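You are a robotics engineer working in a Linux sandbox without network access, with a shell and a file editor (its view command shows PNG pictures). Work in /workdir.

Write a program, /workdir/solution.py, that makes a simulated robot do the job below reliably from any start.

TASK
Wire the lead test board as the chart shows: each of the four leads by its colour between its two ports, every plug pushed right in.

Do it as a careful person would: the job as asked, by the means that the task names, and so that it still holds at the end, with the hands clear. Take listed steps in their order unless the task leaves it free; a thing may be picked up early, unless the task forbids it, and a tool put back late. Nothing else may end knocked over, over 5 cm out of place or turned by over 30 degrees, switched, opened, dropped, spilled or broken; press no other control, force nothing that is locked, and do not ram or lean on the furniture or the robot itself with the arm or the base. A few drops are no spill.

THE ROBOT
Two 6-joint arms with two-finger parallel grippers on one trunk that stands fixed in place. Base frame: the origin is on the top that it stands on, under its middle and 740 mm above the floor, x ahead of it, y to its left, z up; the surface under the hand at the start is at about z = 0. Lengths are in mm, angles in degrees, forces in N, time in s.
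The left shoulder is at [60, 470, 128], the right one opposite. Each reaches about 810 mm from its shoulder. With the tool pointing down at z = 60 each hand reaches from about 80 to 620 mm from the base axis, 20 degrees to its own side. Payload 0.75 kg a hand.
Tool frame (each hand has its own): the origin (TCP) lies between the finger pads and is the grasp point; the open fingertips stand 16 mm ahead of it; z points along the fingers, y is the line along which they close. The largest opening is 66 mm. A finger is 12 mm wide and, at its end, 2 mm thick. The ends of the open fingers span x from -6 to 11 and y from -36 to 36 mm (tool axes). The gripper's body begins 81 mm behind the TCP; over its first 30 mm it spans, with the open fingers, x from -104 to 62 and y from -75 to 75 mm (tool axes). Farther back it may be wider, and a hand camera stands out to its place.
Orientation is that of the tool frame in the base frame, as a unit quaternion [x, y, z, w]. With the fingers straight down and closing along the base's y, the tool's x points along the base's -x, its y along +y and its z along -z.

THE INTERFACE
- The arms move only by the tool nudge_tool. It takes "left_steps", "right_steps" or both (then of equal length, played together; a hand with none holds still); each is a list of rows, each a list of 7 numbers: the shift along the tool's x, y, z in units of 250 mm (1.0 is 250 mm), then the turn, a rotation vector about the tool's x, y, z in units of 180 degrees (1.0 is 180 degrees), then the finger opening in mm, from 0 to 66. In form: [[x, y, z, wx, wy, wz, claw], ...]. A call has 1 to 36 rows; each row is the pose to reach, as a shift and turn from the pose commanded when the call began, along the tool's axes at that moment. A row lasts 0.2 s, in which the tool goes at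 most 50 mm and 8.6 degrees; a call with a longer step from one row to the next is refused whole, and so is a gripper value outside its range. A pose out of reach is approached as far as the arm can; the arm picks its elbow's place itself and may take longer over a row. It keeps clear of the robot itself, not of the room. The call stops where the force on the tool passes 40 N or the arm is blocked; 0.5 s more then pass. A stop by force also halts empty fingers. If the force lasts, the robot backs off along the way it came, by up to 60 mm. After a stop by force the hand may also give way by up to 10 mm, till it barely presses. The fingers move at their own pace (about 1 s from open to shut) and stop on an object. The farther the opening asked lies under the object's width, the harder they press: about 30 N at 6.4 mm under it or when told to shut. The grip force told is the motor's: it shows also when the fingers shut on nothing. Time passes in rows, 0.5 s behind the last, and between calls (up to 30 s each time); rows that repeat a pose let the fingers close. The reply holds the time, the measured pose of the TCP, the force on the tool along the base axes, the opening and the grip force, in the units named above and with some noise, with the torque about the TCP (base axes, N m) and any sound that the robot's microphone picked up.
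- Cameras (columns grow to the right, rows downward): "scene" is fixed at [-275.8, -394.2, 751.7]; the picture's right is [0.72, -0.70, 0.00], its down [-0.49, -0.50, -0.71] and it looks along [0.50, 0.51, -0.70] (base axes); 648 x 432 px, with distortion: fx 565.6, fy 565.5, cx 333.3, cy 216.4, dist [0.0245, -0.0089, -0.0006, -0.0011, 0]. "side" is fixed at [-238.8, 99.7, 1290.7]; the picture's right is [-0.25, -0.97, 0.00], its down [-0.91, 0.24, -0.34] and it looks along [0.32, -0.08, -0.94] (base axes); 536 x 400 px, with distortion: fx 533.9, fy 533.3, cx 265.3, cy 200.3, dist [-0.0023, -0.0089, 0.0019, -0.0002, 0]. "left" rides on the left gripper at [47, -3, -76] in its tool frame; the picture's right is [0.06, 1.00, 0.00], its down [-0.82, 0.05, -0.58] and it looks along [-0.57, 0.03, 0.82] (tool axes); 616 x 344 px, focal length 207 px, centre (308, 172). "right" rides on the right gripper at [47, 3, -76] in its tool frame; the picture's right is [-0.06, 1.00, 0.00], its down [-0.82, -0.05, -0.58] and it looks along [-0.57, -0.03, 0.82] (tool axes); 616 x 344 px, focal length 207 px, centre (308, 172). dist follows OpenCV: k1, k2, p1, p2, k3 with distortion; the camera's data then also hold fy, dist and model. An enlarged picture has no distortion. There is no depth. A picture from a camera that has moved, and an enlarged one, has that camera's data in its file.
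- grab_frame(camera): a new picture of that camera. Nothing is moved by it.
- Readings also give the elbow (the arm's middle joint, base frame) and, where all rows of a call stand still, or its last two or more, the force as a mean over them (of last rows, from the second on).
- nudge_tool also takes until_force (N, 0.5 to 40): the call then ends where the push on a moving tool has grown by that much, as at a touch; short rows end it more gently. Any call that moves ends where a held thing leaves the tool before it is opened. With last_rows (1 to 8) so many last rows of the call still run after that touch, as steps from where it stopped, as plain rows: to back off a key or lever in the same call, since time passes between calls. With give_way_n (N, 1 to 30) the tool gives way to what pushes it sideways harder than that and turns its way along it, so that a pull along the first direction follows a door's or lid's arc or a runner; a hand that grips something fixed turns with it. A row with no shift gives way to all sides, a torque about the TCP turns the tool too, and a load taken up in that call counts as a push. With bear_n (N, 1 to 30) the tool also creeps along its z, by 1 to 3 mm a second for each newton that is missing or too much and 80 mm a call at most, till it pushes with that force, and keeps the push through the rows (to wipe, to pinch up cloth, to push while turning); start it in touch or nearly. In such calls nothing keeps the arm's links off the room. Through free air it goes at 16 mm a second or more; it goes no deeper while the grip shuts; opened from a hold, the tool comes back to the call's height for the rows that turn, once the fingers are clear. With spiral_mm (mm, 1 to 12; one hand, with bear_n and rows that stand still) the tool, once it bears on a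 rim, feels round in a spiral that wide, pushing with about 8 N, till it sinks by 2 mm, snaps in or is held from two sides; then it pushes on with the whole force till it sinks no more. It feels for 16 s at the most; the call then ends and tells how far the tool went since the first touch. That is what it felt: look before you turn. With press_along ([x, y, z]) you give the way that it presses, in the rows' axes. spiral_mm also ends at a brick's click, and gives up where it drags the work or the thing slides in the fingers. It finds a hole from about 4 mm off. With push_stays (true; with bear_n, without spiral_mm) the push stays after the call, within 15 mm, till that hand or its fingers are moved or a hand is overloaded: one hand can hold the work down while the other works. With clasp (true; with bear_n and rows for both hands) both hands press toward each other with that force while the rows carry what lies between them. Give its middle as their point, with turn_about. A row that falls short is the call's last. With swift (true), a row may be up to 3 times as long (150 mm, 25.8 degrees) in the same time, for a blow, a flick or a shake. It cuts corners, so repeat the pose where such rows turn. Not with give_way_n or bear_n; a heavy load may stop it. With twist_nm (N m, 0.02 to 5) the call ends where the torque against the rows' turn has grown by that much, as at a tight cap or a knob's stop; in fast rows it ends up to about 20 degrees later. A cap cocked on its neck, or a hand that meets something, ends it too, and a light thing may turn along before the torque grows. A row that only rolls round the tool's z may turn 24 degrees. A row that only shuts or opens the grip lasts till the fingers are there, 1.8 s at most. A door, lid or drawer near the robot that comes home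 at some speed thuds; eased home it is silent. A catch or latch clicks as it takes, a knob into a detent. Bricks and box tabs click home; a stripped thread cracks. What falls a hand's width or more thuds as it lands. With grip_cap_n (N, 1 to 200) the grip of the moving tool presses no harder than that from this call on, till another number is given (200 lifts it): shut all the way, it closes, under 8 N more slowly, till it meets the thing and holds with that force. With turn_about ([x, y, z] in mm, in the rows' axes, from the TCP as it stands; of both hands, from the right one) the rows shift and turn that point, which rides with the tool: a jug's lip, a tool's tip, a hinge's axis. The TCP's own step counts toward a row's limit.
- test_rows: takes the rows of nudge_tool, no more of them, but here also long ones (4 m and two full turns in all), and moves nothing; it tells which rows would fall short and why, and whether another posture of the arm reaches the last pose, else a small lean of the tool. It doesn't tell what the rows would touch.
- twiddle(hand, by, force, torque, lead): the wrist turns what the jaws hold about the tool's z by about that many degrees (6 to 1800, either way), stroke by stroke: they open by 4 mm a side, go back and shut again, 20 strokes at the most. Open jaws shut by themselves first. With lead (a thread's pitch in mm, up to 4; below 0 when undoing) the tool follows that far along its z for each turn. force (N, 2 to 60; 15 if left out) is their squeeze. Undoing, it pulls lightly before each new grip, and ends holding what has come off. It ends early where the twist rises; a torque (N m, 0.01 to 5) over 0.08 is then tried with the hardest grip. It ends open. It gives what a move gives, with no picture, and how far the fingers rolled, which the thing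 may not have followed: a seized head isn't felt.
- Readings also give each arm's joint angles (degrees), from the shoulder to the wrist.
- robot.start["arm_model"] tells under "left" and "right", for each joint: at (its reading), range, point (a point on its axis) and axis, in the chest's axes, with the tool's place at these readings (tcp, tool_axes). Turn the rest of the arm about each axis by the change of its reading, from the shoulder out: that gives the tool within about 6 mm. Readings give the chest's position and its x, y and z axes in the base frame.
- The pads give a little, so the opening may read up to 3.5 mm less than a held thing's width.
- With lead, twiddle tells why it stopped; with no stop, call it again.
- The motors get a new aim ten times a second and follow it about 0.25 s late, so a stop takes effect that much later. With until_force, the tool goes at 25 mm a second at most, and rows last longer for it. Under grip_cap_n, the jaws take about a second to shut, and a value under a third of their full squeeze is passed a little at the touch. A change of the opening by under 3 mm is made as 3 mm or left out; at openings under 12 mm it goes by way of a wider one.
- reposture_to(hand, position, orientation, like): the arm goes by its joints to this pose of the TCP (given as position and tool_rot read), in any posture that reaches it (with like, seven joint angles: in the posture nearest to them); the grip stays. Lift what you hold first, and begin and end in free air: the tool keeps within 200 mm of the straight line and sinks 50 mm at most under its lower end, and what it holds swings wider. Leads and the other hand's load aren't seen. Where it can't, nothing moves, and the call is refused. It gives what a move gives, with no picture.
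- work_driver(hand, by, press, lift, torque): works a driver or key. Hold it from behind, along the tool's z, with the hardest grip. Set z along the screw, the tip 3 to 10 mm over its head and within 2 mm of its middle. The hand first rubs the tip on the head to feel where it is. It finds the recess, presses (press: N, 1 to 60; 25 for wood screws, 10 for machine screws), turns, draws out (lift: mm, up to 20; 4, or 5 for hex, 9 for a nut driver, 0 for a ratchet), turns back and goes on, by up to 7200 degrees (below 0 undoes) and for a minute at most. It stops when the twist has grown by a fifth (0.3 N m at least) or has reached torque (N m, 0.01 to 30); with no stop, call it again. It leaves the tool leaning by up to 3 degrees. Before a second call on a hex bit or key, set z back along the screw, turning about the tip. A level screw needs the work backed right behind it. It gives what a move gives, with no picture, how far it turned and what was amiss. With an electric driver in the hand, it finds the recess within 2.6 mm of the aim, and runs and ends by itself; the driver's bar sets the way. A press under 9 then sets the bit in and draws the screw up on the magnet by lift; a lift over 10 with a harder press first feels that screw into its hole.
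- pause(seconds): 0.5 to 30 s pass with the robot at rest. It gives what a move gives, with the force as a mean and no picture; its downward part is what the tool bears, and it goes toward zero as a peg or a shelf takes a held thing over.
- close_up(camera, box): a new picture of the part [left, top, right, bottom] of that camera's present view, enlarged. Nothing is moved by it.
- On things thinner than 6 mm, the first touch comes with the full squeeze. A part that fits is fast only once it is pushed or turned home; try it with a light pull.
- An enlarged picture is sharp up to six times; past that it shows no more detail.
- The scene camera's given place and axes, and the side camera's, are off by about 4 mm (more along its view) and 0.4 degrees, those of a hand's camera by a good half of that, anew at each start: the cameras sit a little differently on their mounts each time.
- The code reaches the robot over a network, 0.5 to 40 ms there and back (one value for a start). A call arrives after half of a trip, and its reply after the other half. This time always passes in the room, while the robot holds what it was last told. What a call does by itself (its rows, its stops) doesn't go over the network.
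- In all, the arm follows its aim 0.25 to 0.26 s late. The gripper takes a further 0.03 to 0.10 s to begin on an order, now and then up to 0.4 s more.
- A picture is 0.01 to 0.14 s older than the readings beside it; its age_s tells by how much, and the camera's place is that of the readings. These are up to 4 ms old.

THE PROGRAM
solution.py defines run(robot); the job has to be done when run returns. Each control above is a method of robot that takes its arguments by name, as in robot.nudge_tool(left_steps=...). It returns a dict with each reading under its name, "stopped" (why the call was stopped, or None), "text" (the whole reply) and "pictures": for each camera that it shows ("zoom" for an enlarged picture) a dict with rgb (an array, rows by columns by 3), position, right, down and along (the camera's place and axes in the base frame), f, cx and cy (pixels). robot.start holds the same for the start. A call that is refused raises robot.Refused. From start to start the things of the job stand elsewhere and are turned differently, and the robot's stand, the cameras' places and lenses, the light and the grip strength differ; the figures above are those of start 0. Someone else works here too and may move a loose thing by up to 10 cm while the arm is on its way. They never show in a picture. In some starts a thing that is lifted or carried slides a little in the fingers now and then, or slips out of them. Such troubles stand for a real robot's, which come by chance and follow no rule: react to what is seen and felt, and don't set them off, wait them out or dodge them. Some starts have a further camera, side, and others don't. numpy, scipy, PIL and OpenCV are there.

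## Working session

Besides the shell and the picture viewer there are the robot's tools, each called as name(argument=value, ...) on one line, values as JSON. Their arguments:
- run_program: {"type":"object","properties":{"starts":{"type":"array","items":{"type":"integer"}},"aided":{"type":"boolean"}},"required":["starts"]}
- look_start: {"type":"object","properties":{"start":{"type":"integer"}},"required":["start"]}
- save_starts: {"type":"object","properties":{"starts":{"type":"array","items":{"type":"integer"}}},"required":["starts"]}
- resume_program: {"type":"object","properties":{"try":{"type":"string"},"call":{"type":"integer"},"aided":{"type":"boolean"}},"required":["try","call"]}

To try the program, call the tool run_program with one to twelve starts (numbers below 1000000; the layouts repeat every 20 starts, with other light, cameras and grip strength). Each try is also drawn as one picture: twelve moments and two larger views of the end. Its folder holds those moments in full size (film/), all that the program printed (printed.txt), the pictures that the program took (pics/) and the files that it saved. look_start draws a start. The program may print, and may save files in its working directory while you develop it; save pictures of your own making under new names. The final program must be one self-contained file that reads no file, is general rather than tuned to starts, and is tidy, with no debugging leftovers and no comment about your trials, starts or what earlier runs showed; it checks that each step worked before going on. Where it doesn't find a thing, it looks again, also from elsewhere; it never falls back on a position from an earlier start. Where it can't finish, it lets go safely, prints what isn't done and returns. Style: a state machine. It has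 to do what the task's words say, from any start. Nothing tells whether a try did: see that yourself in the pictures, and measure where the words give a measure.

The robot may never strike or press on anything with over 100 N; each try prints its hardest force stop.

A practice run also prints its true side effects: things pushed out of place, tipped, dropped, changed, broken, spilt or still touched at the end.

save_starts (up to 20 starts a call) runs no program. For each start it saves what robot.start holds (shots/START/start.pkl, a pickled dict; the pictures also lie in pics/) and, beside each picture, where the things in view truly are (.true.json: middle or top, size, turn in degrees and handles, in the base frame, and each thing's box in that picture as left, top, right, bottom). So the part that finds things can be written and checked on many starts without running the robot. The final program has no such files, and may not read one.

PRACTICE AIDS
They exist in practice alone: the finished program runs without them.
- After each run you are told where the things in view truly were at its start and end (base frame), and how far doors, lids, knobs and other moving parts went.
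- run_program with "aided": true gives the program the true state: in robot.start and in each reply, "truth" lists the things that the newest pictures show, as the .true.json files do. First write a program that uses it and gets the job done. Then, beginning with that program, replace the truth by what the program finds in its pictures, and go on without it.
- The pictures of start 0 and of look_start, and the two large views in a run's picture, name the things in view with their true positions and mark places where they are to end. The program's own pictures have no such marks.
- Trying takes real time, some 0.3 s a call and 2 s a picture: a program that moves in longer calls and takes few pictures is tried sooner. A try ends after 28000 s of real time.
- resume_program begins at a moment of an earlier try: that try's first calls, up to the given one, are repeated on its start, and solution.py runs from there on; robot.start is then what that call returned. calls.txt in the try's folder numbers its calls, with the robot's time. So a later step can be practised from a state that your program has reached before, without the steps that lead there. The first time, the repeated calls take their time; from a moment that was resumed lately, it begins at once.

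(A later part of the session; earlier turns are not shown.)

```bash
cd /workdir; sed -n 420,850p solution.py
```

```text
# ---------------------------------------------------------------- plugs
# Plug frame: origin where the metal tip leaves the body, x along the tip, z up when it lies flat.

Shape = namedtuple("Shape", "width height body tip tip_width round")
SHAPES = {"wide": Shape(17.0, 10.0, 30.0, 9.0, 12.0, False),
          "narrow": Shape(14.0, 10.0, 26.0, 6.0, 8.4, False),
          "barrel": Shape(12.0, 12.0, 30.0, 10.0, 5.5, True),
          "jack": Shape(12.0, 12.0, 28.0, 14.0, 3.5, True)}
SLEEVE_LENGTH, SLEEVE_RADII, EDGE_RADIUS, ROUND_REAR = 10.0, (3.4, 2.4), 1.6, 0.8
COLOURS = ("red", "yellow", "blue", "green")


def girth(shape, roll):
    """How wide a plug is between the fingers if it is rolled by so many degrees."""
    sides = np.array([shape.width, shape.height]) - 2 * EDGE_RADIUS
    return shape.width if shape.round else sides @ np.abs(rot(0, math.radians(roll))[1, 1:]) + 2 * EDGE_RADIUS


def upright(pose):
    """The same axis, rolled so that z points up as far as it can."""
    along = pose[:3, 0]
    across = unit(np.cross([0, 0, 1], along))
    return frame(pose[:3, 3], np.column_stack([along, across, np.cross(along, across)]))


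def roll_of(pose):
    """Degrees, up to a quarter turn either way, by which a plug is rolled; its two broad faces are alike."""
    return (math.degrees(math.atan2(pose[2, 1], pose[2, 2])) + 90) % 180 - 90


def chroma(rgb, colour):
    """How far each pixel leans toward one lead colour, in grey levels."""
    r, g, b = (rgb[..., i].astype(np.float32) for i in range(3))
    return {"red": lambda: r - np.maximum(g, b) - np.maximum(g - b, b - g),
            "yellow": lambda: np.minimum(r, 1.25 * g) - b - np.maximum(g - r, 0),
            "blue": lambda: b - np.maximum(r, g) - 0.5 * np.maximum(r - g, 0),
            "green": lambda: g - np.maximum(r, b) - 0.5 * np.maximum(b - r - 30, 0)}[colour]()


def tint(picture, colour):
    """About 1 on the lead's colour, lit or shaded, and 0 elsewhere."""
    if colour not in picture.tints:
        picture.tints[colour] = np.maximum(chroma(picture.smooth, colour), 0) * 2.5 / (picture.smooth.max(2) + 90)
    return picture.tints[colour]


def cone_outline(rear, front, radii, eye, gap, slack, rims=(False, False)):
    """The silhouette of a cone along x; `rims` asks for the arcs at its rear and front."""
    bearing, distance = math.atan2(eye[2], eye[1]), math.hypot(eye[1], eye[2])
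    slope = (radii[1] - radii[0]) / (front - rear)
    graze = math.acos(np.clip((radii[0] + slope * (eye[0] - rear)) / distance, -1, 1))
    parts = []
    for angle in (bearing + graze, bearing - graze):
        out = np.array([0, math.cos(angle), math.sin(angle)])
        start, end = np.array([rear, 0, 0]) + radii[0] * out, np.array([front, 0, 0]) + radii[1] * out
        parts.append((line_points(start, end, max(2, round((front - rear) / gap))), end - start, out, STEP, slack))
    for wanted, x, radius, way in zip(rims, (rear, front), radii, (-1, 1)):
        if wanted:
            faces_eye = way * (eye[0] - x) > 0
            angle = bearing + faces_eye * np.pi + np.linspace(-1.15, 1.15, max(3, round(2.6 * radius / gap)))
            out = np.c_[0 * angle, np.cos(angle), np.sin(angle)]
            parts.append((np.array([x, 0, 0]) + radius * out, np.cross([1, 0, 0], out), out + [3 * way, 0, 0], STEP, slack))
    return parts


def plug_outline(shape):
    """The model function for the coloured parts of a plug: its body and its sleeve."""
    low = np.array([-shape.body, -shape.width / 2, -shape.height / 2])
    high = np.array([0, shape.width / 2, shape.height / 2])

    def model(eye, picture):
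        gap = max(0.6, 3.5 * np.linalg.norm(eye) / picture.focal[0])
        if shape.round:
            radius = shape.width / 2 - 0.1
            body = Outline(cone_outline(ROUND_REAR - shape.body, 0, (radius, radius), eye, gap, 0.1, (True, True)))
        else:
            body = Outline(box_outline(low, high, EDGE_RADIUS, eye, gap, STEP, 0.1))
        sleeve = Outline(cone_outline(-shape.body - SLEEVE_LENGTH, -shape.body, SLEEVE_RADII[::-1], eye, gap, 0.15))
        body.keep(~sight_meets_box(body.point, eye, (-shape.body - 40, -3.5, -3.5), (-shape.body, 3.5, 3.5)))
        sleeve.keep(~sight_meets_box(sleeve.point, eye, low - 0.5, high + 0.5))
        return body.join(sleeve)
    return model


# ---------------------------------------------------------------- one arm with its camera
# Hand frame: the tool frame as the camera sees the fingers.

JOINT_AXES = (2, 1, 1, 0, 1, 0)
LAST_LINK_TO_TOOL = np.array([[0, 0, 1.0], [0, 1, 0], [-1, 0, 0]])
DOWN = np.diag([-1.0, 1, -1])
FINGER_END, FINGER_NEAR, FINGER_FAR = 16.0, 8.2, -1.8       # corners of a fingertip in the hand frame
FINGER_BULGE = np.array([[18, 23, -31], [29.5, 22, -48], [29.5, 25, -52], [26, 27.5, -55.5], [21, 27.5, -60], [16, 29, -73]])
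FINGERTIP = np.array([FINGER_NEAR, 0, FINGER_END])
FULL_OPENING, TRAVEL_HEIGHT = 66.0, 85.0
JOINT_STIFFNESS = 1000 * np.array([150, 170, 230, 54, 80, 10.0])        # N mm for each radian
POSE_NOISE = spread(0.25, 0.08) ** 2


def finger_corners(opening, side):
    """Up the far edge, the tip's far and near corner, its outer corner, up the outer edge, and the knuckle."""
    corners = np.array([[-14.4, 3.45, -20], [FINGER_FAR, 0, FINGER_END], [FINGER_NEAR, 0, FINGER_END],
                        [FINGER_NEAR, 1.7, FINGER_END], [12.4, 11.0, -5], [12.9, 12.2, -7.5]])
    return (corners + [0, opening / 2, 0]) * [1, side, 1]


def finger_outline(opening):
    parts = []
    for side in (1, -1):
        far_up, far, near, outer, outer_up, _ = finger_corners(opening, side)
        parts += [(line_points(near, far, 10)[1:-1], far - near, [0, -side, 0], DARK, 0.05),
                  (line_points(far, far_up, 17)[1:], far_up - far, [0, -side, 0], DARK, 0.05),
                  (line_points(outer, outer_up, 17)[1:], outer_up - outer, [0.8, 0, 0.6], DARK, 0.05)]
    return Outline(parts)


def hand_rotation(yaw, tilt):
    """Fingers down, leaning by `tilt` toward the heading `yaw`; the camera looks the same way."""
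    return rot(2, yaw) @ rot(1, -tilt) @ DOWN


def hand_pose(x, y, z, yaw, tilt):
    """A pose of the hand on the board; the angles are in degrees."""
    return frame((x, y, z), hand_rotation(math.radians(yaw), math.radians(tilt)))


class Arm:
    """Knows where its camera truly is on the board, and moves frames that ride with that camera.

    The readings are corrected by a model (joint offsets, their drift with posture, the camera's
    mount, the board's place) that is refitted to every picture of the board. The commands lead the
    aim by the sag and the friction band of each joint.
    """

    def __init__(self, rig, side, share):
        self.rig, self.side, self.share, self.board = rig, side, share, rig.board
        self.sign = 1 if side == "left" else -1
        start = rig.robot.start
        points = np.array(start["arm_model"][side]["point"])
        self.shoulder = points[1] + start["chest position"]
        upper, fore, hand = np.linalg.norm(np.diff([*points[[1, 3, 5]], start["arm_model"][side]["tcp"]], axis=0), axis=1)
        self.links = (0, upper, fore, 0, 0, hand)
        tool = self.read_pose(start)
        self.mount = inv(tool) @ Picture(start["pictures"][side]).pose
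        self.hand = inv(self.mount)                     # the hand in the camera's frame
        self.joints = self.solve(tool)
        self.home = self.solve(frame((self.board[0, 3] - 40, 100 * self.sign, 50), hand_rotation(0, 0.3)))
        self.slack = np.zeros(6)                        # where each command lies in its friction band, -1 to 1
        self.command = self.joints + self.lead(self.joints, self.slack)
        self.opening, self.width = FULL_OPENING, start[f"{side}_gripper_width"]

    # -- kinematics

    def read_pose(self, reply):
        return frame(reply[f"{self.side}_position"], Rotation.from_quat(reply[f"{self.side}_tool_rot"]).as_matrix())

    def chain(self, joints):
        """The tool's pose and each joint's twist, in the base frame."""
        rotation, position, points, axes = np.eye(3), self.shoulder, [], []
        for angle, axis, length in zip(joints, JOINT_AXES, self.links):
            points.append(position)
            axes.append(rotation[:, axis])
            rotation = rotation @ rot(axis, angle)
            position = position + rotation[:, 0] * length
        return frame(position, rotation @ LAST_LINK_TO_TOOL), np.c_[np.cross(points, axes), axes].T

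    def solve(self, tool):
        _, upper, fore, _, _, hand = self.links
        wrist = tool[:3, 3] - hand * tool[:3, 2] - self.shoulder
        elbow = math.acos(np.clip((wrist @ wrist - upper ** 2 - fore ** 2) / (2 * upper * fore), -1, 1))
        waist = math.atan2(wrist[1], wrist[0])
        shoulder = -math.atan2(wrist[2], math.hypot(*wrist[:2])) - math.atan2(fore * math.sin(elbow), upper + fore * math.cos(elbow))
        rest = (rot(2, waist) @ rot(1, shoulder + elbow)).T @ tool[:3, :3] @ LAST_LINK_TO_TOOL.T
        return np.array([waist, shoulder, elbow, math.atan2(rest[1, 0], -rest[2, 0]),
                         math.acos(np.clip(rest[0, 0], -1, 1)), math.atan2(rest[0, 1], rest[0, 2])])

    @staticmethod
    def margin(joints):
        """Degrees to the nearest end of the joint ranges that the arm works well in."""
        _, shoulder, elbow, roll, bend, spin = np.degrees(joints)
        return min(-11 - shoulder, elbow - 16, 155 - elbow, 110 - abs(roll), bend - 18, 123 - bend, 168 - abs(spin))

    # -- where the camera truly is

    @property
    def error(self):
        return self.rig.error[self.share]

    def offsets(self, joints):
        return self.error[:6] + self.error[6:42].reshape(6, 6) @ (joints - self.home)

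    def board_in_base(self):
        return self.board @ small(self.error[48:])

    def camera(self, joints=None, with_gain=False):
        """The camera in the board frame; `with_gain` adds how the model's errors move it."""
        joints = self.joints if joints is None else joints
        tool, twists = self.chain(joints + self.offsets(joints))
        in_base = tool @ self.mount @ small(self.error[42:48])
        pose = inv(self.board_in_base()) @ in_base
        if not with_gain:
            return pose
        twists = adjoint(inv(in_base)) @ twists
        return pose, np.c_[twists, np.kron(twists, joints - self.home), np.eye(6), -adjoint(inv(pose))]

    def joints_for(self, pose, part):
        """The readings at which `part` (given in the camera's frame) has this pose on the board."""
        in_base = self.board_in_base() @ pose @ inv(part)
        true = self.solve(in_base @ inv(self.mount @ small(self.error[42:48])))
        return true - self.offsets(true - self.offsets(true))

    def where(self, part):
        return self.camera() @ part

    def camera_spread(self):
        gain = self.camera(with_gain=True)[1]
        return root(2 * gain @ self.rig.doubt[self.share, self.share] @ gain.T + 4 * POSE_NOISE)

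    # -- pictures

    def picture(self, around=None, zoom=1.0, mask_fingers=True):
        """A picture of the hand's camera; with `zoom`, enlarged round a point given in the camera's frame."""
        if zoom == 1:
            data = self.rig.robot.grab_frame(camera=self.side)["pictures"][self.side]
        else:
            lens = self.rig.robot.start["pictures"][self.side]
            size = np.array(lens["rgb"].shape[1::-1])
            half = size / zoom / 2
            middle = np.clip(around[:2] / max(around[2], 1) * lens["f"] + [lens["cx"], lens["cy"]], half, size - half)
            data = self.rig.robot.close_up(camera=self.side, box=np.r_[middle - half, middle + half].tolist())["pictures"]["zoom"]
        picture = Picture(data)
        if mask_fingers:
            self.mask_fingers(picture)
        return picture

    def mask_fingers(self, picture):
        for side in (1, -1):
            far_up, far, near, outer, _, knuckle = finger_corners(self.width, side)
            bulge = (FINGER_BULGE + [0, self.width / 2, 0]) * [1, side, 1]
            pixels = picture.project(apply(self.hand, [far + 2.1 * (far_up - far), far, near, outer, knuckle, *bulge]))
            cv2.fillPoly(picture.hidden, [np.rint(pixels).astype(np.int32)], 255)

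    def see_board(self, pictures, least=25):
        """Fits the board to the pictures and learns from it, also if it has slid a little.

        Gives True if that worked, None if the pictures look away from it, and False if it isn't where it was.
        """
        pose, own = inv(self.camera()), self.camera_spread()
        fit = Fit(pictures, board_outline, pose, own)
        if len(fit.good) < 2 * least:
            return None
        if fit.support < 0.75 or fit.surprise > 3.5:
            loose = Fit(pictures, board_outline, pose, np.c_[own, adjoint(pose) @ spread((8, 8, 0), (0, 0, 1.5))])
            if loose.matched > (0.9 if fit.surprise > 3.5 else 1.15) * fit.matched and loose.support > 0.7:
                self.rig.loosen(8, 1.5)
                fit = loose
        if fit.support < 0.55 or fit.surprise > 6:
            return False
        self.rig.learn(self, fit)
        return True

    def see_fingers(self):
        """Measures where the open fingers stand in the camera's frame."""
        picture = self.picture(apply(self.hand, [3, 0, 8]), 3.0, mask_fingers=False)
        fit = Fit([picture], lambda *_: finger_outline(self.width), self.hand, spread(2.5, (0.05, 0.05, 0.35)))
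        if fit.support < 0.75:
            return False
        self.hand = fit.pose
        return True

    # -- motion

    def lead(self, joints, slack):
        """How far the command must lie ahead of each joint, for gravity and for friction."""
        tool, twists = self.chain(joints)
        lever = -(twists[2] + np.cross(twists[3:].T, tool[:3, 3])[:, 2]) / 500
        fore = self.links[2] * math.cos(joints[1] + joints[2]) / 500
        shoulder, elbow = (lever[1] + fore + self.links[1] * math.cos(joints[1]) / 500) / 2, (lever[2] + fore) / 2
        sag = [0, 0.17 - 1.57 * shoulder, 0.4 - 1.36 * elbow, -1.08 * lever[3], 0.08 - 0.92 * lever[4], 0]
        band = [0.16, 0.3 + 0.83 * shoulder, 0.42, 0.13, 0.19, 0.17]
        return np.radians(sag + slack * np.array(band))

    def note(self, reply, command=None, touching=False):
        """Takes in a reading. In free air, and after a stop, the command is reckoned anew from where the joints stand."""
        joints, command = self.solve(self.read_pose(reply)), self.command if command is None else command
        band = self.lead(joints, 1) - self.lead(joints, 0)
        moved, slack = joints - self.joints, (command - joints - self.lead(joints, 0)) / band
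        slid = (np.abs(moved) > np.radians(0.12)) & (moved * slack > 0) & (np.abs(command - self.command) > 1e-6)
        self.slack = np.zeros(6) if reply["stopped"] else np.where(slid, np.sign(moved), np.clip(slack, -1, 1))
        self.joints, self.width = joints, reply[f"{self.side}_gripper_width"]
        self.command = command if touching and not reply["stopped"] else joints + self.lead(joints, self.slack)

    def course(self, goals, part, pace):
        """Joint readings along straight lines through the goals; headings turn the way that the wrist allows."""
        here, path = self.where(part), [self.joints]
        board = self.board_in_base()
        for goal in goals:
            turns = []
            for pose in (here, goal):
                hand = board[:3, :3] @ pose[:3, :3] @ part[:3, :3].T @ self.hand[:3, :3]
                outward = apply(board, pose[:3, 3]) - self.shoulder
                bearing = math.atan2(outward[1], outward[0])
                turns.append(bearing + wrap(math.atan2(-hand[0, 1], hand[1, 1]) - bearing))
            turn = turns[1] - turns[0]
            rest = step_of(frame(rotation=here[:3, :3].T @ rot(2, -turn) @ goal[:3, :3]))
            shift = goal[:3, 3] - here[:3, 3]
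            count = math.ceil(max(np.linalg.norm(shift), 230 * (abs(turn) + np.linalg.norm(rest)), 0.01) / pace)
            for share in np.arange(1, count + 1) / count:
                rotation = rot(2, share * turn) @ here[:3, :3] @ small(share * rest)[:3, :3]
                path.append(self.joints_for(frame(here[:3, 3] + share * shift, rotation), part))
            here = goal

    def send(self, commands, opening=None, touching=False):
        """Sends joint commands as rows of tool steps; False if the robot stopped the move."""
        self.opening = self.opening if opening is None else min(opening, FULL_OPENING)
        steps, last = [], self.command
        for command in commands:
            step = step_of(inv(self.chain(last)[0]) @ self.chain(command)[0])
            count = math.ceil(max(np.linalg.norm(step[:3]) / 44, np.degrees(np.linalg.norm(step[3:])) / 7.8, 1e-3))
            steps += [last + (command - last) * share for share in np.arange(1, count + 1) / count]
            last = command
        for first in range(0, len(steps), 36):
            chunk, origin = steps[first:first + 36], inv(self.chain(self.command)[0])
            rows = [[*(step_of(origin @ self.chain(step)[0]) / ([250] * 3 + [np.pi] * 3)).tolist(), float(self.opening)]
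                    for step in chunk]
            reply = self.rig.robot.nudge_tool(**{f"{self.side}_steps": rows})
            self.rig.note(reply, self, chunk[-1], touching)
            if reply["stopped"]:
                return False
        return True

    def move(self, goals, part, pace=22.0, opening=None):
        """Carries `part` through the goals at `pace` mm a row; tells whether it got there."""
        path, commands, slack = self.course(goals, part, pace), [], self.slack
        for index in range(1, len(path)):
            way = path[min(index + 1, len(path) - 1)] - path[max(index - 3, 0)]
            slack = np.where(np.abs(way) > np.radians(0.05), np.sign(way), slack)
            commands.append(path[index] + self.lead(path[index], slack))
        return self.send(commands + commands[-1:], opening) and distance(self.where(part), goals[-1]) < 12

    def travel(self, goal, part, opening=None):
        """Goes up clear of the plugs and cords, across, and down to the goal."""
        goals = [lifted(pose, TRAVEL_HEIGHT - pose[2, 3]) for pose in (self.where(part), goal) if pose[2, 3] < TRAVEL_HEIGHT]
        arrived = self.move(goals + [goal], part, 22 if 6 < self.width < 22 else 32, opening)
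        return arrived or (not self.rig.reply["stopped"] and self.move([goal], part))

    def lower(self, goal):
        """Brings the hand slowly down to the goal; False if something under the fingers keeps it above."""
        for allowance in (5.0, 2.5, 2.5):
            self.move([goal], self.hand, pace=3.5)
            here = self.where(self.hand)
            if self.rig.reply["stopped"] or here[2, 3] > goal[2, 3] + allowance:
                return False
            if distance(here, goal) < 1.6:
                break
        return True

    def press(self, goal, part, force):
        """Goes to the goal in one stroke, and winds the soft joints up to bear there with this force (board axes)."""
        path = self.course([goal], part, 4.0)
        way = path[-1] - path[0]
        slack = np.sign(way) * (np.abs(way) > np.radians(0.05))
        commands = [joints + self.lead(joints, slack) for joints in path]
        tool, twists = self.chain(path[-1])
        force = self.board[:3, :3] @ force
        last = commands[-1] + twists.T @ np.r_[force, np.cross((tool @ self.mount @ part)[:3, 3], force)] / JOINT_STIFFNESS
        commands = [self.command] + commands[1:-1]
        return self.send(commands[1:] + [(commands[-1] + last) / 2, last], touching=True)

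    def grip(self, opening):
        return self.send([self.command] * 6, opening, touching=True)

    @property
    def force(self):
        return np.array(self.rig.reply[f"{self.side}_force"])


class Rig:
    """The robot with its two arms and the error model of their readings."""

    def __init__(self, robot, board):
        self.robot, self.reply, self.board = robot, robot.start, board
        self.snapped = False                            # a plug was heard to snap in
        each = np.r_[np.radians([2.0] * 6 + [0.35] * 36), np.diag(spread(2.2, 0.3)), np.diag(spread(2, 0.25))]
        self.error, self.doubt, self.sightings = np.zeros(108), np.diag(np.tile(each, 2) ** 2), []
        self.loosen(8, 0.7)
        self.arms = [Arm(self, "left", slice(0, 54)), Arm(self, "right", slice(54, 108))]

    def loosen(self, shift, turn, step=np.zeros(6)):
        """Allows for the board having slid by `step`, give or take `shift` mm and `turn` degrees."""
        both = np.vstack([np.zeros((48, 6)), np.eye(6)] * 2)
        slide = both @ spread((shift, shift, 0), (0, 0, turn))
        self.error, self.doubt = self.error + both @ step, self.doubt + slide @ slide.T
        self.prior, self.sightings = (self.error, np.linalg.inv(self.doubt)), []

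    def learn(self, arm, fit):
        """Refits the error model to all sightings since the board last slid, this one included."""
        information = fit.information @ np.linalg.inv(np.eye(6) + POSE_NOISE @ fit.information)
        self.sightings.append([arm, arm.joints, fit.pose, information, 1.0])
        for _ in range(2):
            normal, pull = self.prior[1].copy(), self.prior[1] @ (self.prior[0] - self.error)
            for sighting in self.sightings:
                arm, joints, seen, information, trust = sighting
                pose, gain = arm.camera(joints, with_gain=True)
                miss = -step_of(seen @ pose)
                normal[arm.share, arm.share] += trust * gain.T @ information @ gain
                pull[arm.share] += trust * gain.T @ information @ miss
                if sighting is not self.sightings[-1]:
                    sighting[4] = 1 / (1 + miss @ information @ miss / 25)
            self.doubt = np.linalg.inv(normal)
            self.error = self.error + self.doubt @ pull

    def note(self, reply, mover=None, command=None, touching=False):
        self.reply, self.snapped = reply, (self.snapped or "snap" in reply["text"]) and "pop" not in reply["text"]
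        for arm in self.arms:
            arm.note(reply, *((command, touching) if arm is mover else (None, True)))

    def other(self, arm):
        return self.arms[arm is self.arms[0]]


# ---------------------------------------------------------------- finding plugs

Plug = namedtuple("Plug", "colour kind pose merit")
View = namedtuple("View", "picture camera")                # the camera's pose is on the board
LEAD_LEVELS = {"red": 0.45, "yellow": 0.9, "blue": 0.35, "green": 0.35}     # the least tint of a plug; wood has less
PLAN = np.mgrid[-280:75, -450:450].astype(np.float32)      # x and y of a map of the ground, 1 mm a cell
FLAT_DOUBT, LOOSE_DOUBT = ((3, 3, 1), (5, 2, 14), 1), ((3, 3, 2), (14, 10, 12), 6)      # shifts, turns, along the sight
```

```bash
cd /workdir; sed -n 850,1260p solution.py
```

```text
def hide_plug(picture, shape, pose):
    """Keeps a plug, given in the camera's frame, out of further fits."""
    for ends, width, height in (((-shape.body - SLEEVE_LENGTH, 0), shape.width, shape.height + 0.5),
                                ((0, shape.tip), shape.tip_width + 0.6, 5.0)):
        corners = apply(pose, [[x, y * width / 2, z * height / 2] for x in ends for y in (-1, 1) for z in (-1, 1)])
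        if corners[:, 2].min() > 15:
            cv2.fillConvexPoly(picture.hidden, cv2.convexHull(picture.project(corners).astype(np.int32)), 255)


def plan_view(view, height=BOARD_TOP + 6):
    """The pixel of each map cell, and whether the picture shows that cell well: near, and not at a slant."""
    picture, camera = view
    seen = apply(inv(camera), np.stack([*PLAN, np.full_like(PLAN[0], height)], -1))
    pixels, far = picture.project(seen), np.linalg.norm(seen, axis=-1)
    steep = camera[2, 3] - BOARD_TOP > 0.45 * far
    return pixels, steep & (seen[..., 2] > 20) & (far < 1.3 * picture.focal[0]) & picture.shows(pixels)


def cells_of(points):
    cells = np.rint(np.atleast_2d(points)[:, :2] - PLAN[:, 0, 0]).astype(int)
    return tuple(np.clip(cells, 0, np.array(PLAN[0].shape) - 1).T)


def thick_patches(mask, radius):
    """The cells of each patch of the mask that a disc of this radius fits round."""
    core = cv2.distanceTransform(mask.astype(np.uint8), cv2.DIST_L2, 5) > radius
    _, labels, stats, _ = cv2.connectedComponentsWithStats(core.astype(np.uint8))
    return [np.argwhere(labels[y:y + h, x:x + w] == label) + (y, x)
            for label, (x, y, w, h, _) in enumerate(stats) if label]


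def plug_places(mask):
    """Places (x, y, heading) where a map of one lead's colour has something thicker than a cord."""
    places = []
    for cells in thick_patches(mask, 3.8):
        if 30 < len(cells) < 1500:
            along = np.linalg.eigh(np.cov(cells.T))[1][:, 1]
            places.append((*(cells.mean(0) + PLAN[:, 0, 0]), math.atan2(along[1], along[0])))
    return places


def ground(points, margin=0):
    """The height of the board or the table under each point."""
    return BOARD_TOP * (np.abs(np.asarray(points)[..., :2]) < np.add(BOARD_HALF, margin)).all(-1)


def lying_pose(shape, x, y, yaw, roll=0):
    """A plug that lies on the ground, with the middle of its body at x, y."""
    height = ground((x, y)) + girth(shape, 90 - roll) / 2
    return rolled(frame((x, y, height), rot(2, yaw)), roll) @ frame((shape.body / 2, 0, 0))


def middle(plug):
    return apply(plug.pose, [-SHAPES[plug.kind].body / 2, 0, 0])


def apart(first, second):
    return np.linalg.norm(middle(first) - middle(second))


def body_spread(shape, pose, shift, turn):
    """A spread about the middle of the plug's body, along its axes, as steps in the frame that `pose` is given in."""
    return adjoint(pose @ frame((-shape.body / 2, 0, 0))) @ spread(shift, turn)


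def place_near(view, plug):
    """The place of the patch of its colour that is nearest to where a plug is thought to lie; None if none is near."""
    pixels, shown = plan_view(view, middle(plug)[2])
    level = view.picture.sample(tint(view.picture, plug.colour), pixels) * shown
    places = {math.dist(place[:2], middle(plug)[:2]): place for place in plug_places(level > LEAD_LEVELS[plug.colour])}
    return places[min(places)] if places and min(places) < 25 else None


def fit_plug(views, colour, shape, pose, basis):
    pictures, cameras = zip(*views)
    return Fit(pictures, plug_outline(shape), pose, basis, [tint(picture, colour) for picture in pictures], cameras)


def try_plug(views, colour, kind, pose, doubt):
    """Fits one kind of plug near this pose. The merit also asks for a coloured body and sleeve, and a bare tip."""
    shape, (picture, camera) = SHAPES[kind], views[-1]
    for narrowing in (1, 0.35):
        sight = np.r_[doubt[2] * unit(camera[:3, 3] - pose[:3, 3]), 0, 0, 0]
        fit = fit_plug(views, colour, shape, pose, narrowing * np.c_[body_spread(shape, pose, *doubt[:2]), sight])
        pose = fit.pose
    pixels = picture.project(apply(inv(camera) @ pose, [[x, 0, 0] for x in (-shape.body - 8, -shape.body / 2, 6)]))[None]
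    sleeve, body, tip = picture.sample(tint(picture, colour), pixels)[0] / LEAD_LEVELS[colour]
    merit = fit.merit + 0.1 * np.clip(sleeve - tip, -1, 1) - 0.3 * (body < 0.8) - 0.3 * np.sum(~picture.shows(pixels))
    plug = Plug(colour, kind, rolled(upright(pose), 0 if shape.round else roll_of(pose)), merit)
    flat = lying_pose(shape, *middle(plug)[:2], heading(pose))
    off = step_of(inv(flat) @ plug.pose)
    if off[2] < 2.5 and np.linalg.norm(off[3:]) < math.radians(7):
        return plug._replace(pose=flat, merit=plug.merit - 0.03 * max(0, -off[2] - 3))
    return plug


def best_plug(views, colour, guesses, doubt):
    """The best fit from these guesses, each a kind and a pose."""
    return max((try_plug(views, colour, *guess, doubt) for guess in guesses), key=lambda plug: plug.merit)


def guesses_at(place, kinds, turns=(0, 180), rolls=(0,)):
    return [(kind, lying_pose(SHAPES[kind], *place[:2], place[2] + math.radians(turn), roll))
            for kind in sorted(set(kinds)) for turn in turns for roll in ((0,) if SHAPES[kind].round else rolls)]


def measure_plug(views, plug, place, kinds):
    """Measures a plug from several sides; the worse it fits, the more kinds and ways of lying are tried."""
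    rounds = ([(plug.kind, plug.pose)], guesses_at(place, kinds), guesses_at(place, kinds, rolls=(-50, 50, 90)),
              guesses_at(place, kinds, turns=(45, 90, 135, 225, 270, 315), rolls=(0, 90)))
    best = best_plug(views, plug.colour, rounds[0], FLAT_DOUBT)
    if best.merit < 0.8:
        best = best_plug(views, plug.colour, rounds[0] + rounds[1], FLAT_DOUBT)
    for guesses, enough in zip(rounds, (0.85, 0.82, 0.78, 0.68)):
        if best.merit < enough:
            other = best_plug(views, plug.colour, guesses, LOOSE_DOUBT)
            best = other if other.merit > best.merit + 0.02 else best
    return best


# ---------------------------------------------------------------- the chart

CHART_FOOT, CHART_LEAN = 200.0, math.radians(27)           # about where its face stands behind the board
SYMBOL_PLACES = np.array([103 * device + 46 * port - 177.5 for device in range(4) for port in range(2)])


def chart_points(up, left):
    up, left = np.broadcast_arrays(up, left)
    return np.stack([CHART_FOOT + up * math.sin(CHART_LEAN), left, up * math.cos(CHART_LEAN)], -1)


def read_chart(picture, camera):
    """The colours of the row of plug symbols, one for each port from left to right; None if it isn't made out."""
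    pixels = picture.project(apply(inv(camera), chart_points(*np.mgrid[360:40:-1, 400:-400:-1])))
    marks = []
    for colour in COLOURS:
        level = cv2.blur(picture.sample(tint(picture, colour), pixels), (7, 17))
        marks.append(cv2.dilate(level - np.maximum(np.roll(level, 14, 1), np.roll(level, -14, 1)), np.ones((7, 7))))
    strength, best, row = np.max(marks, 0), 0.25, None
    for scale, slope in itertools.product(np.arange(0.8, 1.25, 0.025), np.arange(-0.175, 0.18, 0.025)):
        offsets = np.rint(np.outer(scale * SYMBOL_PLACES, (slope, 1))).astype(int)
        weakest = np.min([np.roll(strength, -offset, (0, 1)) for offset in offsets], 0)
        if weakest.max() > best:
            spots = (np.unravel_index(weakest.argmax(), weakest.shape) + offsets) % weakest.shape
            best, row = weakest.max(), [COLOURS[index] for index in np.argmax(marks, 0)[tuple(spots.T)]]
    return row if row and sorted(row) == sorted(2 * COLOURS) else None


# ---------------------------------------------------------------- choosing poses for the hands

Grasp = namedtuple("Grasp", "arm hand width direct")    # direct: the plug can go on to its port in this grip
FINGER_BALLS = np.array([[FINGER_NEAR, 1, 15, 1], [FINGER_FAR, 1, 15, 1], [10, 8, -5, 3], [-8, 4, -5, 2],
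                         [15, 18, -31, 4], [-15, 9, -30, 3], [24, 22, -55, 5], [-17, 20, -55, 5]])
BODY_BALLS = np.array([[15, 71, -80.5, 4.5], [-15, 71, -80.5, 4.5], [15, 61, -80.5, 4.5], [-15, 61, -80.5, 4.5],
                       [12, 66, -89, 9], [-12, 66, -89, 9], [17, 40, -89, 9], [-17, 40, -89, 9], [-21, 12, -89, 9],
                       [-88, 12, -122, 17], [-60, 12, -122, 17], [-30, 12, -122, 17], [50, 10, -88, 18],
                       [0, 0, -135, 42], [0, 0, -180, 42], [45, 0, -130, 25]])
CHART_BLOCK = ((190, -300, 0), (400, 320, 270))
MAST_RADIUS = 50.0
GRASP_SHIFTS, GRASP_ROOMS = (0, -5, 3), (12, 8, 18)     # along the body, and to spare between the fingers
IMPOSSIBLE = 100


def hand_balls(hand, opening):
    """The middles and radii of balls that fill out the hand at this pose."""
    half = np.vstack([FINGER_BALLS + [0, opening / 2, 0, 0], BODY_BALLS])
    balls = np.vstack([half, half * [1, -1, 1, 1]])
    return apply(hand, balls[:, :3]), balls[:, 3]


def gap_to_boxes(points, radii, boxes):
    low, high = np.array(boxes, float).transpose(1, 0, 2)[:, :, None]
    return (np.linalg.norm(np.maximum(np.maximum(low - points, points - high), 0), axis=-1) - radii).min()


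def gap_to_plug(points, radii, plug):
    shape = SHAPES[plug.kind]
    box = (-shape.body, -shape.width / 2, -shape.height / 2), (shape.tip, shape.width / 2, shape.height / 2)
    return gap_to_boxes(apply(inv(plug.pose), points), radii, [box])


def gap_between(first, second):
    return (np.linalg.norm(first[0][:, None] - second[0], axis=-1) - first[1][:, None] - second[1]).min()


def gap_to_line(point, start, end):
    share = np.clip((point - start) @ (end - start) / max((end - start) @ (end - start), 1), 0, 1)
    return np.linalg.norm(start + share * (end - start) - point)


def lift_needed(hand, opening):
    """How far the hand must rise from this pose to keep clear of the ground."""
    points, radii = hand_balls(hand, opening)
    return max(0.0, (ground(points, 3) + 0.8 + radii - points[:, 2]).max())


def grasp_pose(shape, tilt, roll=0, shift=0, reverse=False):
    """The hand in a plug's frame, with the fingertips nearly down to its underside; angles in degrees."""
    rotation = hand_rotation(0, math.radians(tilt))
    centre = rolled(frame((-shape.body / 2, 0, 0), rot(2, np.pi * reverse)), roll)
    return centre @ frame([shift - 6, 0, 1 - shape.height / 2] - rotation @ FINGERTIP, rotation)


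def squared(shape, pose):
    """Where a plug, given in the hand's frame, comes to lie once the fingers have closed on it."""
    along = unit(pose[:3, 0] * [1, 0, 1])
    across = np.array([0, -np.sign(along[0]), 0])
    up = np.cross(along, across)
    twist = math.degrees(math.atan2(up @ pose[:3, 1], across @ pose[:3, 1]))
    centre = apply(pose, [-shape.body / 2, 0, 0]) * [1, 0, 1]
    square = frame(centre + along * shape.body / 2, np.column_stack([along, across, up]))
    return square if shape.round else rolled(square, (twist + 90 * round(twist / 90)) / 2)


class Layout:
    """What is known of the things on the board, and the choices of pose that follow from it."""

    def __init__(self, arms):
        self.arms = arms
        self.seated = set()                     # ports
        self.lying, self.mistaken = [], []      # plugs, and sightings that a close look didn't bear out
        self.cords = {colour: np.zeros(PLAN[0].shape, bool) for colour in COLOURS}

    def forget(self, plug):
        self.lying = [other for other in self.lying if other.colour != plug.colour or apart(other, plug) > 12]

    def add(self, plug):
        """Takes in a sighting, unless a much better one or a mistaken one is known from that place."""
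        known, mistaken = ([other.merit for other in plugs if other.colour == plug.colour and apart(other, plug) < 12]
                           for plugs in (self.lying, self.mistaken))
        if plug.merit > max([0.35, *(merit - 0.15 for merit in known), *(merit + 0.1 for merit in mistaken)]):
            self.forget(plug)
            self.lying.append(plug)

    def cover(self, pose, xs, ys, colours):
        """The share of a grid of places round a plug on which a cord or a plug of these colours was seen."""
        cells = cells_of(apply(pose, [[x, y, 0] for x in xs for y in ys]))
        return np.any([self.cords[colour][cells] for colour in colours], axis=0).mean()

    def strain(self, arm, hand, opening, without=None):
        """How awkward this pose of a hand is: 0 if easy, IMPOSSIBLE or more if out of reach or in the way of a thing."""
        points, radii = hand_balls(hand, opening)
        plugs = [((28, port.y - 9, PORT_Z - 7), (FACE_X, port.y + 9, PORT_Z + 7)) for port in self.seated - {without}]
        mast = np.linalg.norm(apply(arm.board_in_base(), points)[:, :2], axis=1) - radii - MAST_RADIUS
        room = min(gap_to_boxes(points, radii, [*HOUSINGS, DOCK_REST, CHART_BLOCK, *plugs]), mast.min())
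        margin = arm.margin(arm.joints_for(hand, arm.hand))
        return min(max(0, 20 - margin), 40) ** 2 / 40 + 0.8 * max(0, 7 - room) + IMPOSSIBLE * (margin < 1 or room < 2)

    def strain_at_port(self, arm, port, in_hand):
        return self.strain(arm, seat(port) @ inv(in_hand), SHAPES[port.kind].width)

    def choose_grasp(self, plug, port, misses=0, detour=7):
        """The easiest grasp of a lying plug. `detour` is the cost of having to set it down again."""
        shape, base, best, least = SHAPES[plug.kind], upright(plug.pose), None, IMPOSSIBLE
        near = [other for other in self.lying if 12 < apart(other, plug) < 60 and other.merit > 0.6]
        for arm, reverse, shift, tilt, roll in itertools.product(
                self.arms, (False, True), GRASP_SHIFTS, (20, 14, 26, 6, 36, -4), (0, 7, -7, 14, -14, 23, -23)):
            twist = 0 if shape.round else roll_of(plug.pose) - (-roll if reverse else roll)
            askew, width = abs((twist + 45) % 90 - 45), girth(shape, twist)
            cost = 10 * reverse + 0.4 * abs(shift - GRASP_SHIFTS[misses % 3]) + 0.15 * abs(tilt - 20)
            cost += 0.15 * abs(roll) + 0.45 * askew
            if cost >= least:
                continue
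            hand, opening = base @ grasp_pose(shape, tilt, roll, shift, reverse), width + GRASP_ROOMS[misses % 3]
            lift = lift_needed(hand, opening)
            hand = hand @ frame((0, 0, lift / hand[2, 2]))
            cost += 0.3 * lift ** 2 + max(self.strain(arm, lifted(hand, height), opening) for height in (0, 60))
            sides = [side * (width / 2 + gap) for side in (1, -1) for gap in (3, 5, 7)]
            cost += 20 * self.cover(upright(hand @ frame(FINGERTIP)), np.arange(-11, 2, 2), sides, COLOURS)
            cost += sum(2 * max(0, 3 - gap_to_plug(*hand_balls(hand, opening), other)) for other in near)
            onward = IMPOSSIBLE
            if not reverse and abs(twist) < 7.5 and lift < 3.5:
                onward = self.strain_at_port(arm, port, squared(shape, inv(hand) @ plug.pose)) + 0.4 * askew
            if cost + min(onward, detour) < least:
                best, least = Grasp(arm, hand, width, onward < detour), cost + min(onward, detour)
        return best

    def choose_set_down(self, arm, plug, in_hand, port):
        """A free place for the held plug from which a hand can take it on to its port."""
        shape, usual = SHAPES[plug.kind], grasp_pose(SHAPES[plug.kind], 20)
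        taker = min(self.arms, key=lambda taker: self.strain_at_port(taker, port, inv(usual)))
        others = [colour for colour in COLOURS if colour != plug.colour]
        here, behind = middle(plug)[:2], apply(plug.pose, [-100, 0, 0])[:2]
        plugs = [middle(other)[:2] for other in self.lying if other.merit > 0.6]
        best, least = None, IMPOSSIBLE
        for roll, x, y, yaw in itertools.product(
                (0, 20, -20, 45, -45), range(-120, 1, 20), range(-125, 126, 25), np.radians(range(-90, 91, 15))):
            turn = wrap(yaw - heading(plug.pose))
            cost = 0.5 * abs(roll) + 2 * abs(turn) + 0.01 * np.linalg.norm(here - (x, y))
            if cost >= least:
                continue
            pose = lying_pose(shape, x, y, yaw, roll)
            rear = apply(pose, [-70, 0, 0])[:2]
            for other in plugs:
                cord = min(gap_to_line(other, rear, pose[:2, 3]), gap_to_line(other, rear, behind))
                cost += max(0, 60 - np.linalg.norm(other - (x, y))) + 0.2 * max(0, 30 - cord)
            if cost < least:
                cost += 60 * self.cover(pose, np.arange(-shape.body - 16, shape.tip + 6, 2), range(-22, 23, 2), others)
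            if cost < least:
                lift = lift_needed(pose @ inv(in_hand), arm.width + 10)
                pose = lifted(pose, lift)
                cost += 0.1 * lift ** 2 + self.strain(arm, pose @ inv(in_hand), arm.width + 14)
            if cost < least:
                sprung = [lying_pose(shape, x, y, yaw - share * np.clip(turn, -1, 1)) for share in (0, 0.4)]
                cost += min(max(self.strain(taker, place @ usual, shape.width + 14) for place in sprung), 40)
            if cost < least:
                best, least = pose, cost
        return best

    def choose_hold(self, arm, port, working):
        """A place on top of a housing for the closed fingertips, near the port but clear of the working hand."""
        best, least = None, IMPOSSIBLE
        for device, share, yaw, tilt in itertools.product(DEVICES, (-1, -0.5, 0, 0.5, 1), (0, 20, 40, 55), (20, 30, 40)):
            y, pad = device.y + share * (device.width / 2 - 22), 2 * (device.name == "PHONE DOCK")
            tip = hand_pose(FACE_X + 23, y, device.top + 1.5 + pad, -arm.sign * yaw, tilt)
            hand, aside = tip @ frame(-FINGERTIP), arm.sign * (y - port.y)
            cost = 0.04 * aside + 0.02 * abs(yaw - 40) + 0.05 * tilt
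            if aside > 165 and cost < least:
                cost += max(self.strain(arm, lifted(hand, height), 0) for height in (10, 35))
                gap = min(gap_between(hand_balls(frame(way) @ hand, 0), working) for way in ((0, 0, 0), (-70, 0, 35)))
                cost += 0.2 * max(0, 50 - gap) + IMPOSSIBLE * (gap < 20)
                if cost < least:
                    best, least = tip, cost
        return best


# ---------------------------------------------------------------- the job

State = Enum("State", "FIND_BOARD CALIBRATE READ_CHART SURVEY CHOOSE APPROACH GRASP SET_DOWN CARRY "
                      "HOLD_BOARD AIM PUSH PUSH_HOME RELEASE CHECK_SEAT INSPECT FINISH DONE")
BOARD_HELD = (State.AIM, State.PUSH, State.PUSH_HOME, State.RELEASE)

# Poses (x, y, z, yaw, tilt) of the left hand on the board; the right hand's are their mirror images.
PARKED = (-70, 320, 150, 0, 20)
CALIBRATION_VIEWS = ((-70, 150, 150, 0, 20), (-50, 110, 90, -15, 20), (-40, 100, 80, -55, 25), (-20, 170, 70, 10, 20))
SURVEY_VIEWS = ((-105, 45, 165, 0, 3), (-15, 90, 140, -10, 0), (-105, 190, 165, 0, 3), (-15, 240, 140, 0, 0),
                (-190, 120, 165, -20, -5), (-50, 20, 120, -60, 5), (-105, 320, 165, 0, 3), (-190, 250, 165, 0, -5))
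CHART_VIEWS = ((-30, 130, 330, -20, 58), (-60, 190, 290, -25, 66), (-20, 90, 330, -12, 52))

FIRM_HOLD, WEAK_HOLD = 21.0, 11.0            # N as read, with the joints' friction in it
ENTRY_FORCES, SEATING_FORCES, SHOULDER_FORCES = (6, 9, 12), (15, 17.5, 20, 22), (5, 10, 15, 19, 23, 27)
SETTLING_FORCE = 14
SEATED_DEPTH, SNAPPED_DEPTH = -0.7, -1.5    # mm from the seat as pictures measure it: in general, and just after a snap
MOST_TRIES = {"search": 3, "approach": 16, "stroke": 45, "push home": 5, "hold": 3}
MOST_INSPECTIONS, MOST_ROUNDS, MOST_FAULTS = 5, 2, 4


def view_pose(arm, view):
    x, y, z, yaw, tilt = view
    return hand_pose(x, arm.sign * y, z, arm.sign * yaw, tilt)


class Job:
    """The state machine: each state is the method of its name, and gives the next state."""

    def __init__(self, robot):
        self.robot = robot
        self.fixed_cameras = [camera for camera in ("scene", "side") if camera in robot.start["pictures"]]
        self.rig = self.layout = self.scene_board = None
        self.chart = {}                     # port: colour
        self.tries, self.given_up = Counter(), set()
        self.latched = set()                # ports whose plug was heard to snap in
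        self.inspections = self.rounds = self.faults = 0
        self.port = self.plug = self.plan = self.arm = None
        self.held = self.grasped = None     # the plug in the camera's frame: as last seen, and as it was taken
        self.holder = None                  # the arm that holds the board down
        self.last_place = None              # where the plug that is looked for last was
        self.standing = None                # the plug's pose from its seat, if it isn't right in

    def run(self, state=State.FIND_BOARD):
        while state is not State.DONE:
            try:
                if self.holder and state not in BOARD_HELD:
                    self.park(self.holder)
                state = getattr(self, state.name.lower())()
            except (self.robot.Refused, ValueError, cv2.error) as error:
                print(f"{state.name} broke off: {error}")
                state = self.after_fault(state)
        left = [port.name for port in PORTS if not self.layout or port not in self.layout.seated]
        print("Not done: " + ", ".join(left) if left else "All eight plugs are in as the chart shows.")

    def after_fault(self, state):
        """One of the first states is begun again; later on, the plug is let go safely and the choice made anew."""
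        self.faults += 1
        if self.faults > MOST_FAULTS:
            return State.DONE if state is State.FINISH else State.FINISH
        if not self.chart or state is State.FINISH:
            return state
        if self.held is None:
            return State.CHOOSE
        return State.RELEASE if self.in_port() else State.SET_DOWN

    # -- helpers

    @property
    def shape(self):
        return SHAPES[self.port.kind]

    def open_ports(self):
        return [port for port in PORTS if port not in self.layout.seated | self.given_up]

    def kinds(self, colour):
        return [port.kind for port in PORTS if self.chart[port] == colour and port not in self.layout.seated]

    def plugs_for(self, port, least=0.0):
        """The best sightings of plugs that would do for this port, as many as there are such plugs."""
        colour = self.chart[port]
        plugs = [plug for plug in self.layout.lying if plug[:2] == (colour, port.kind) and plug.merit > least]
        return sorted(plugs, key=lambda plug: -plug.merit)[:self.kinds(colour).count(port.kind)]
```

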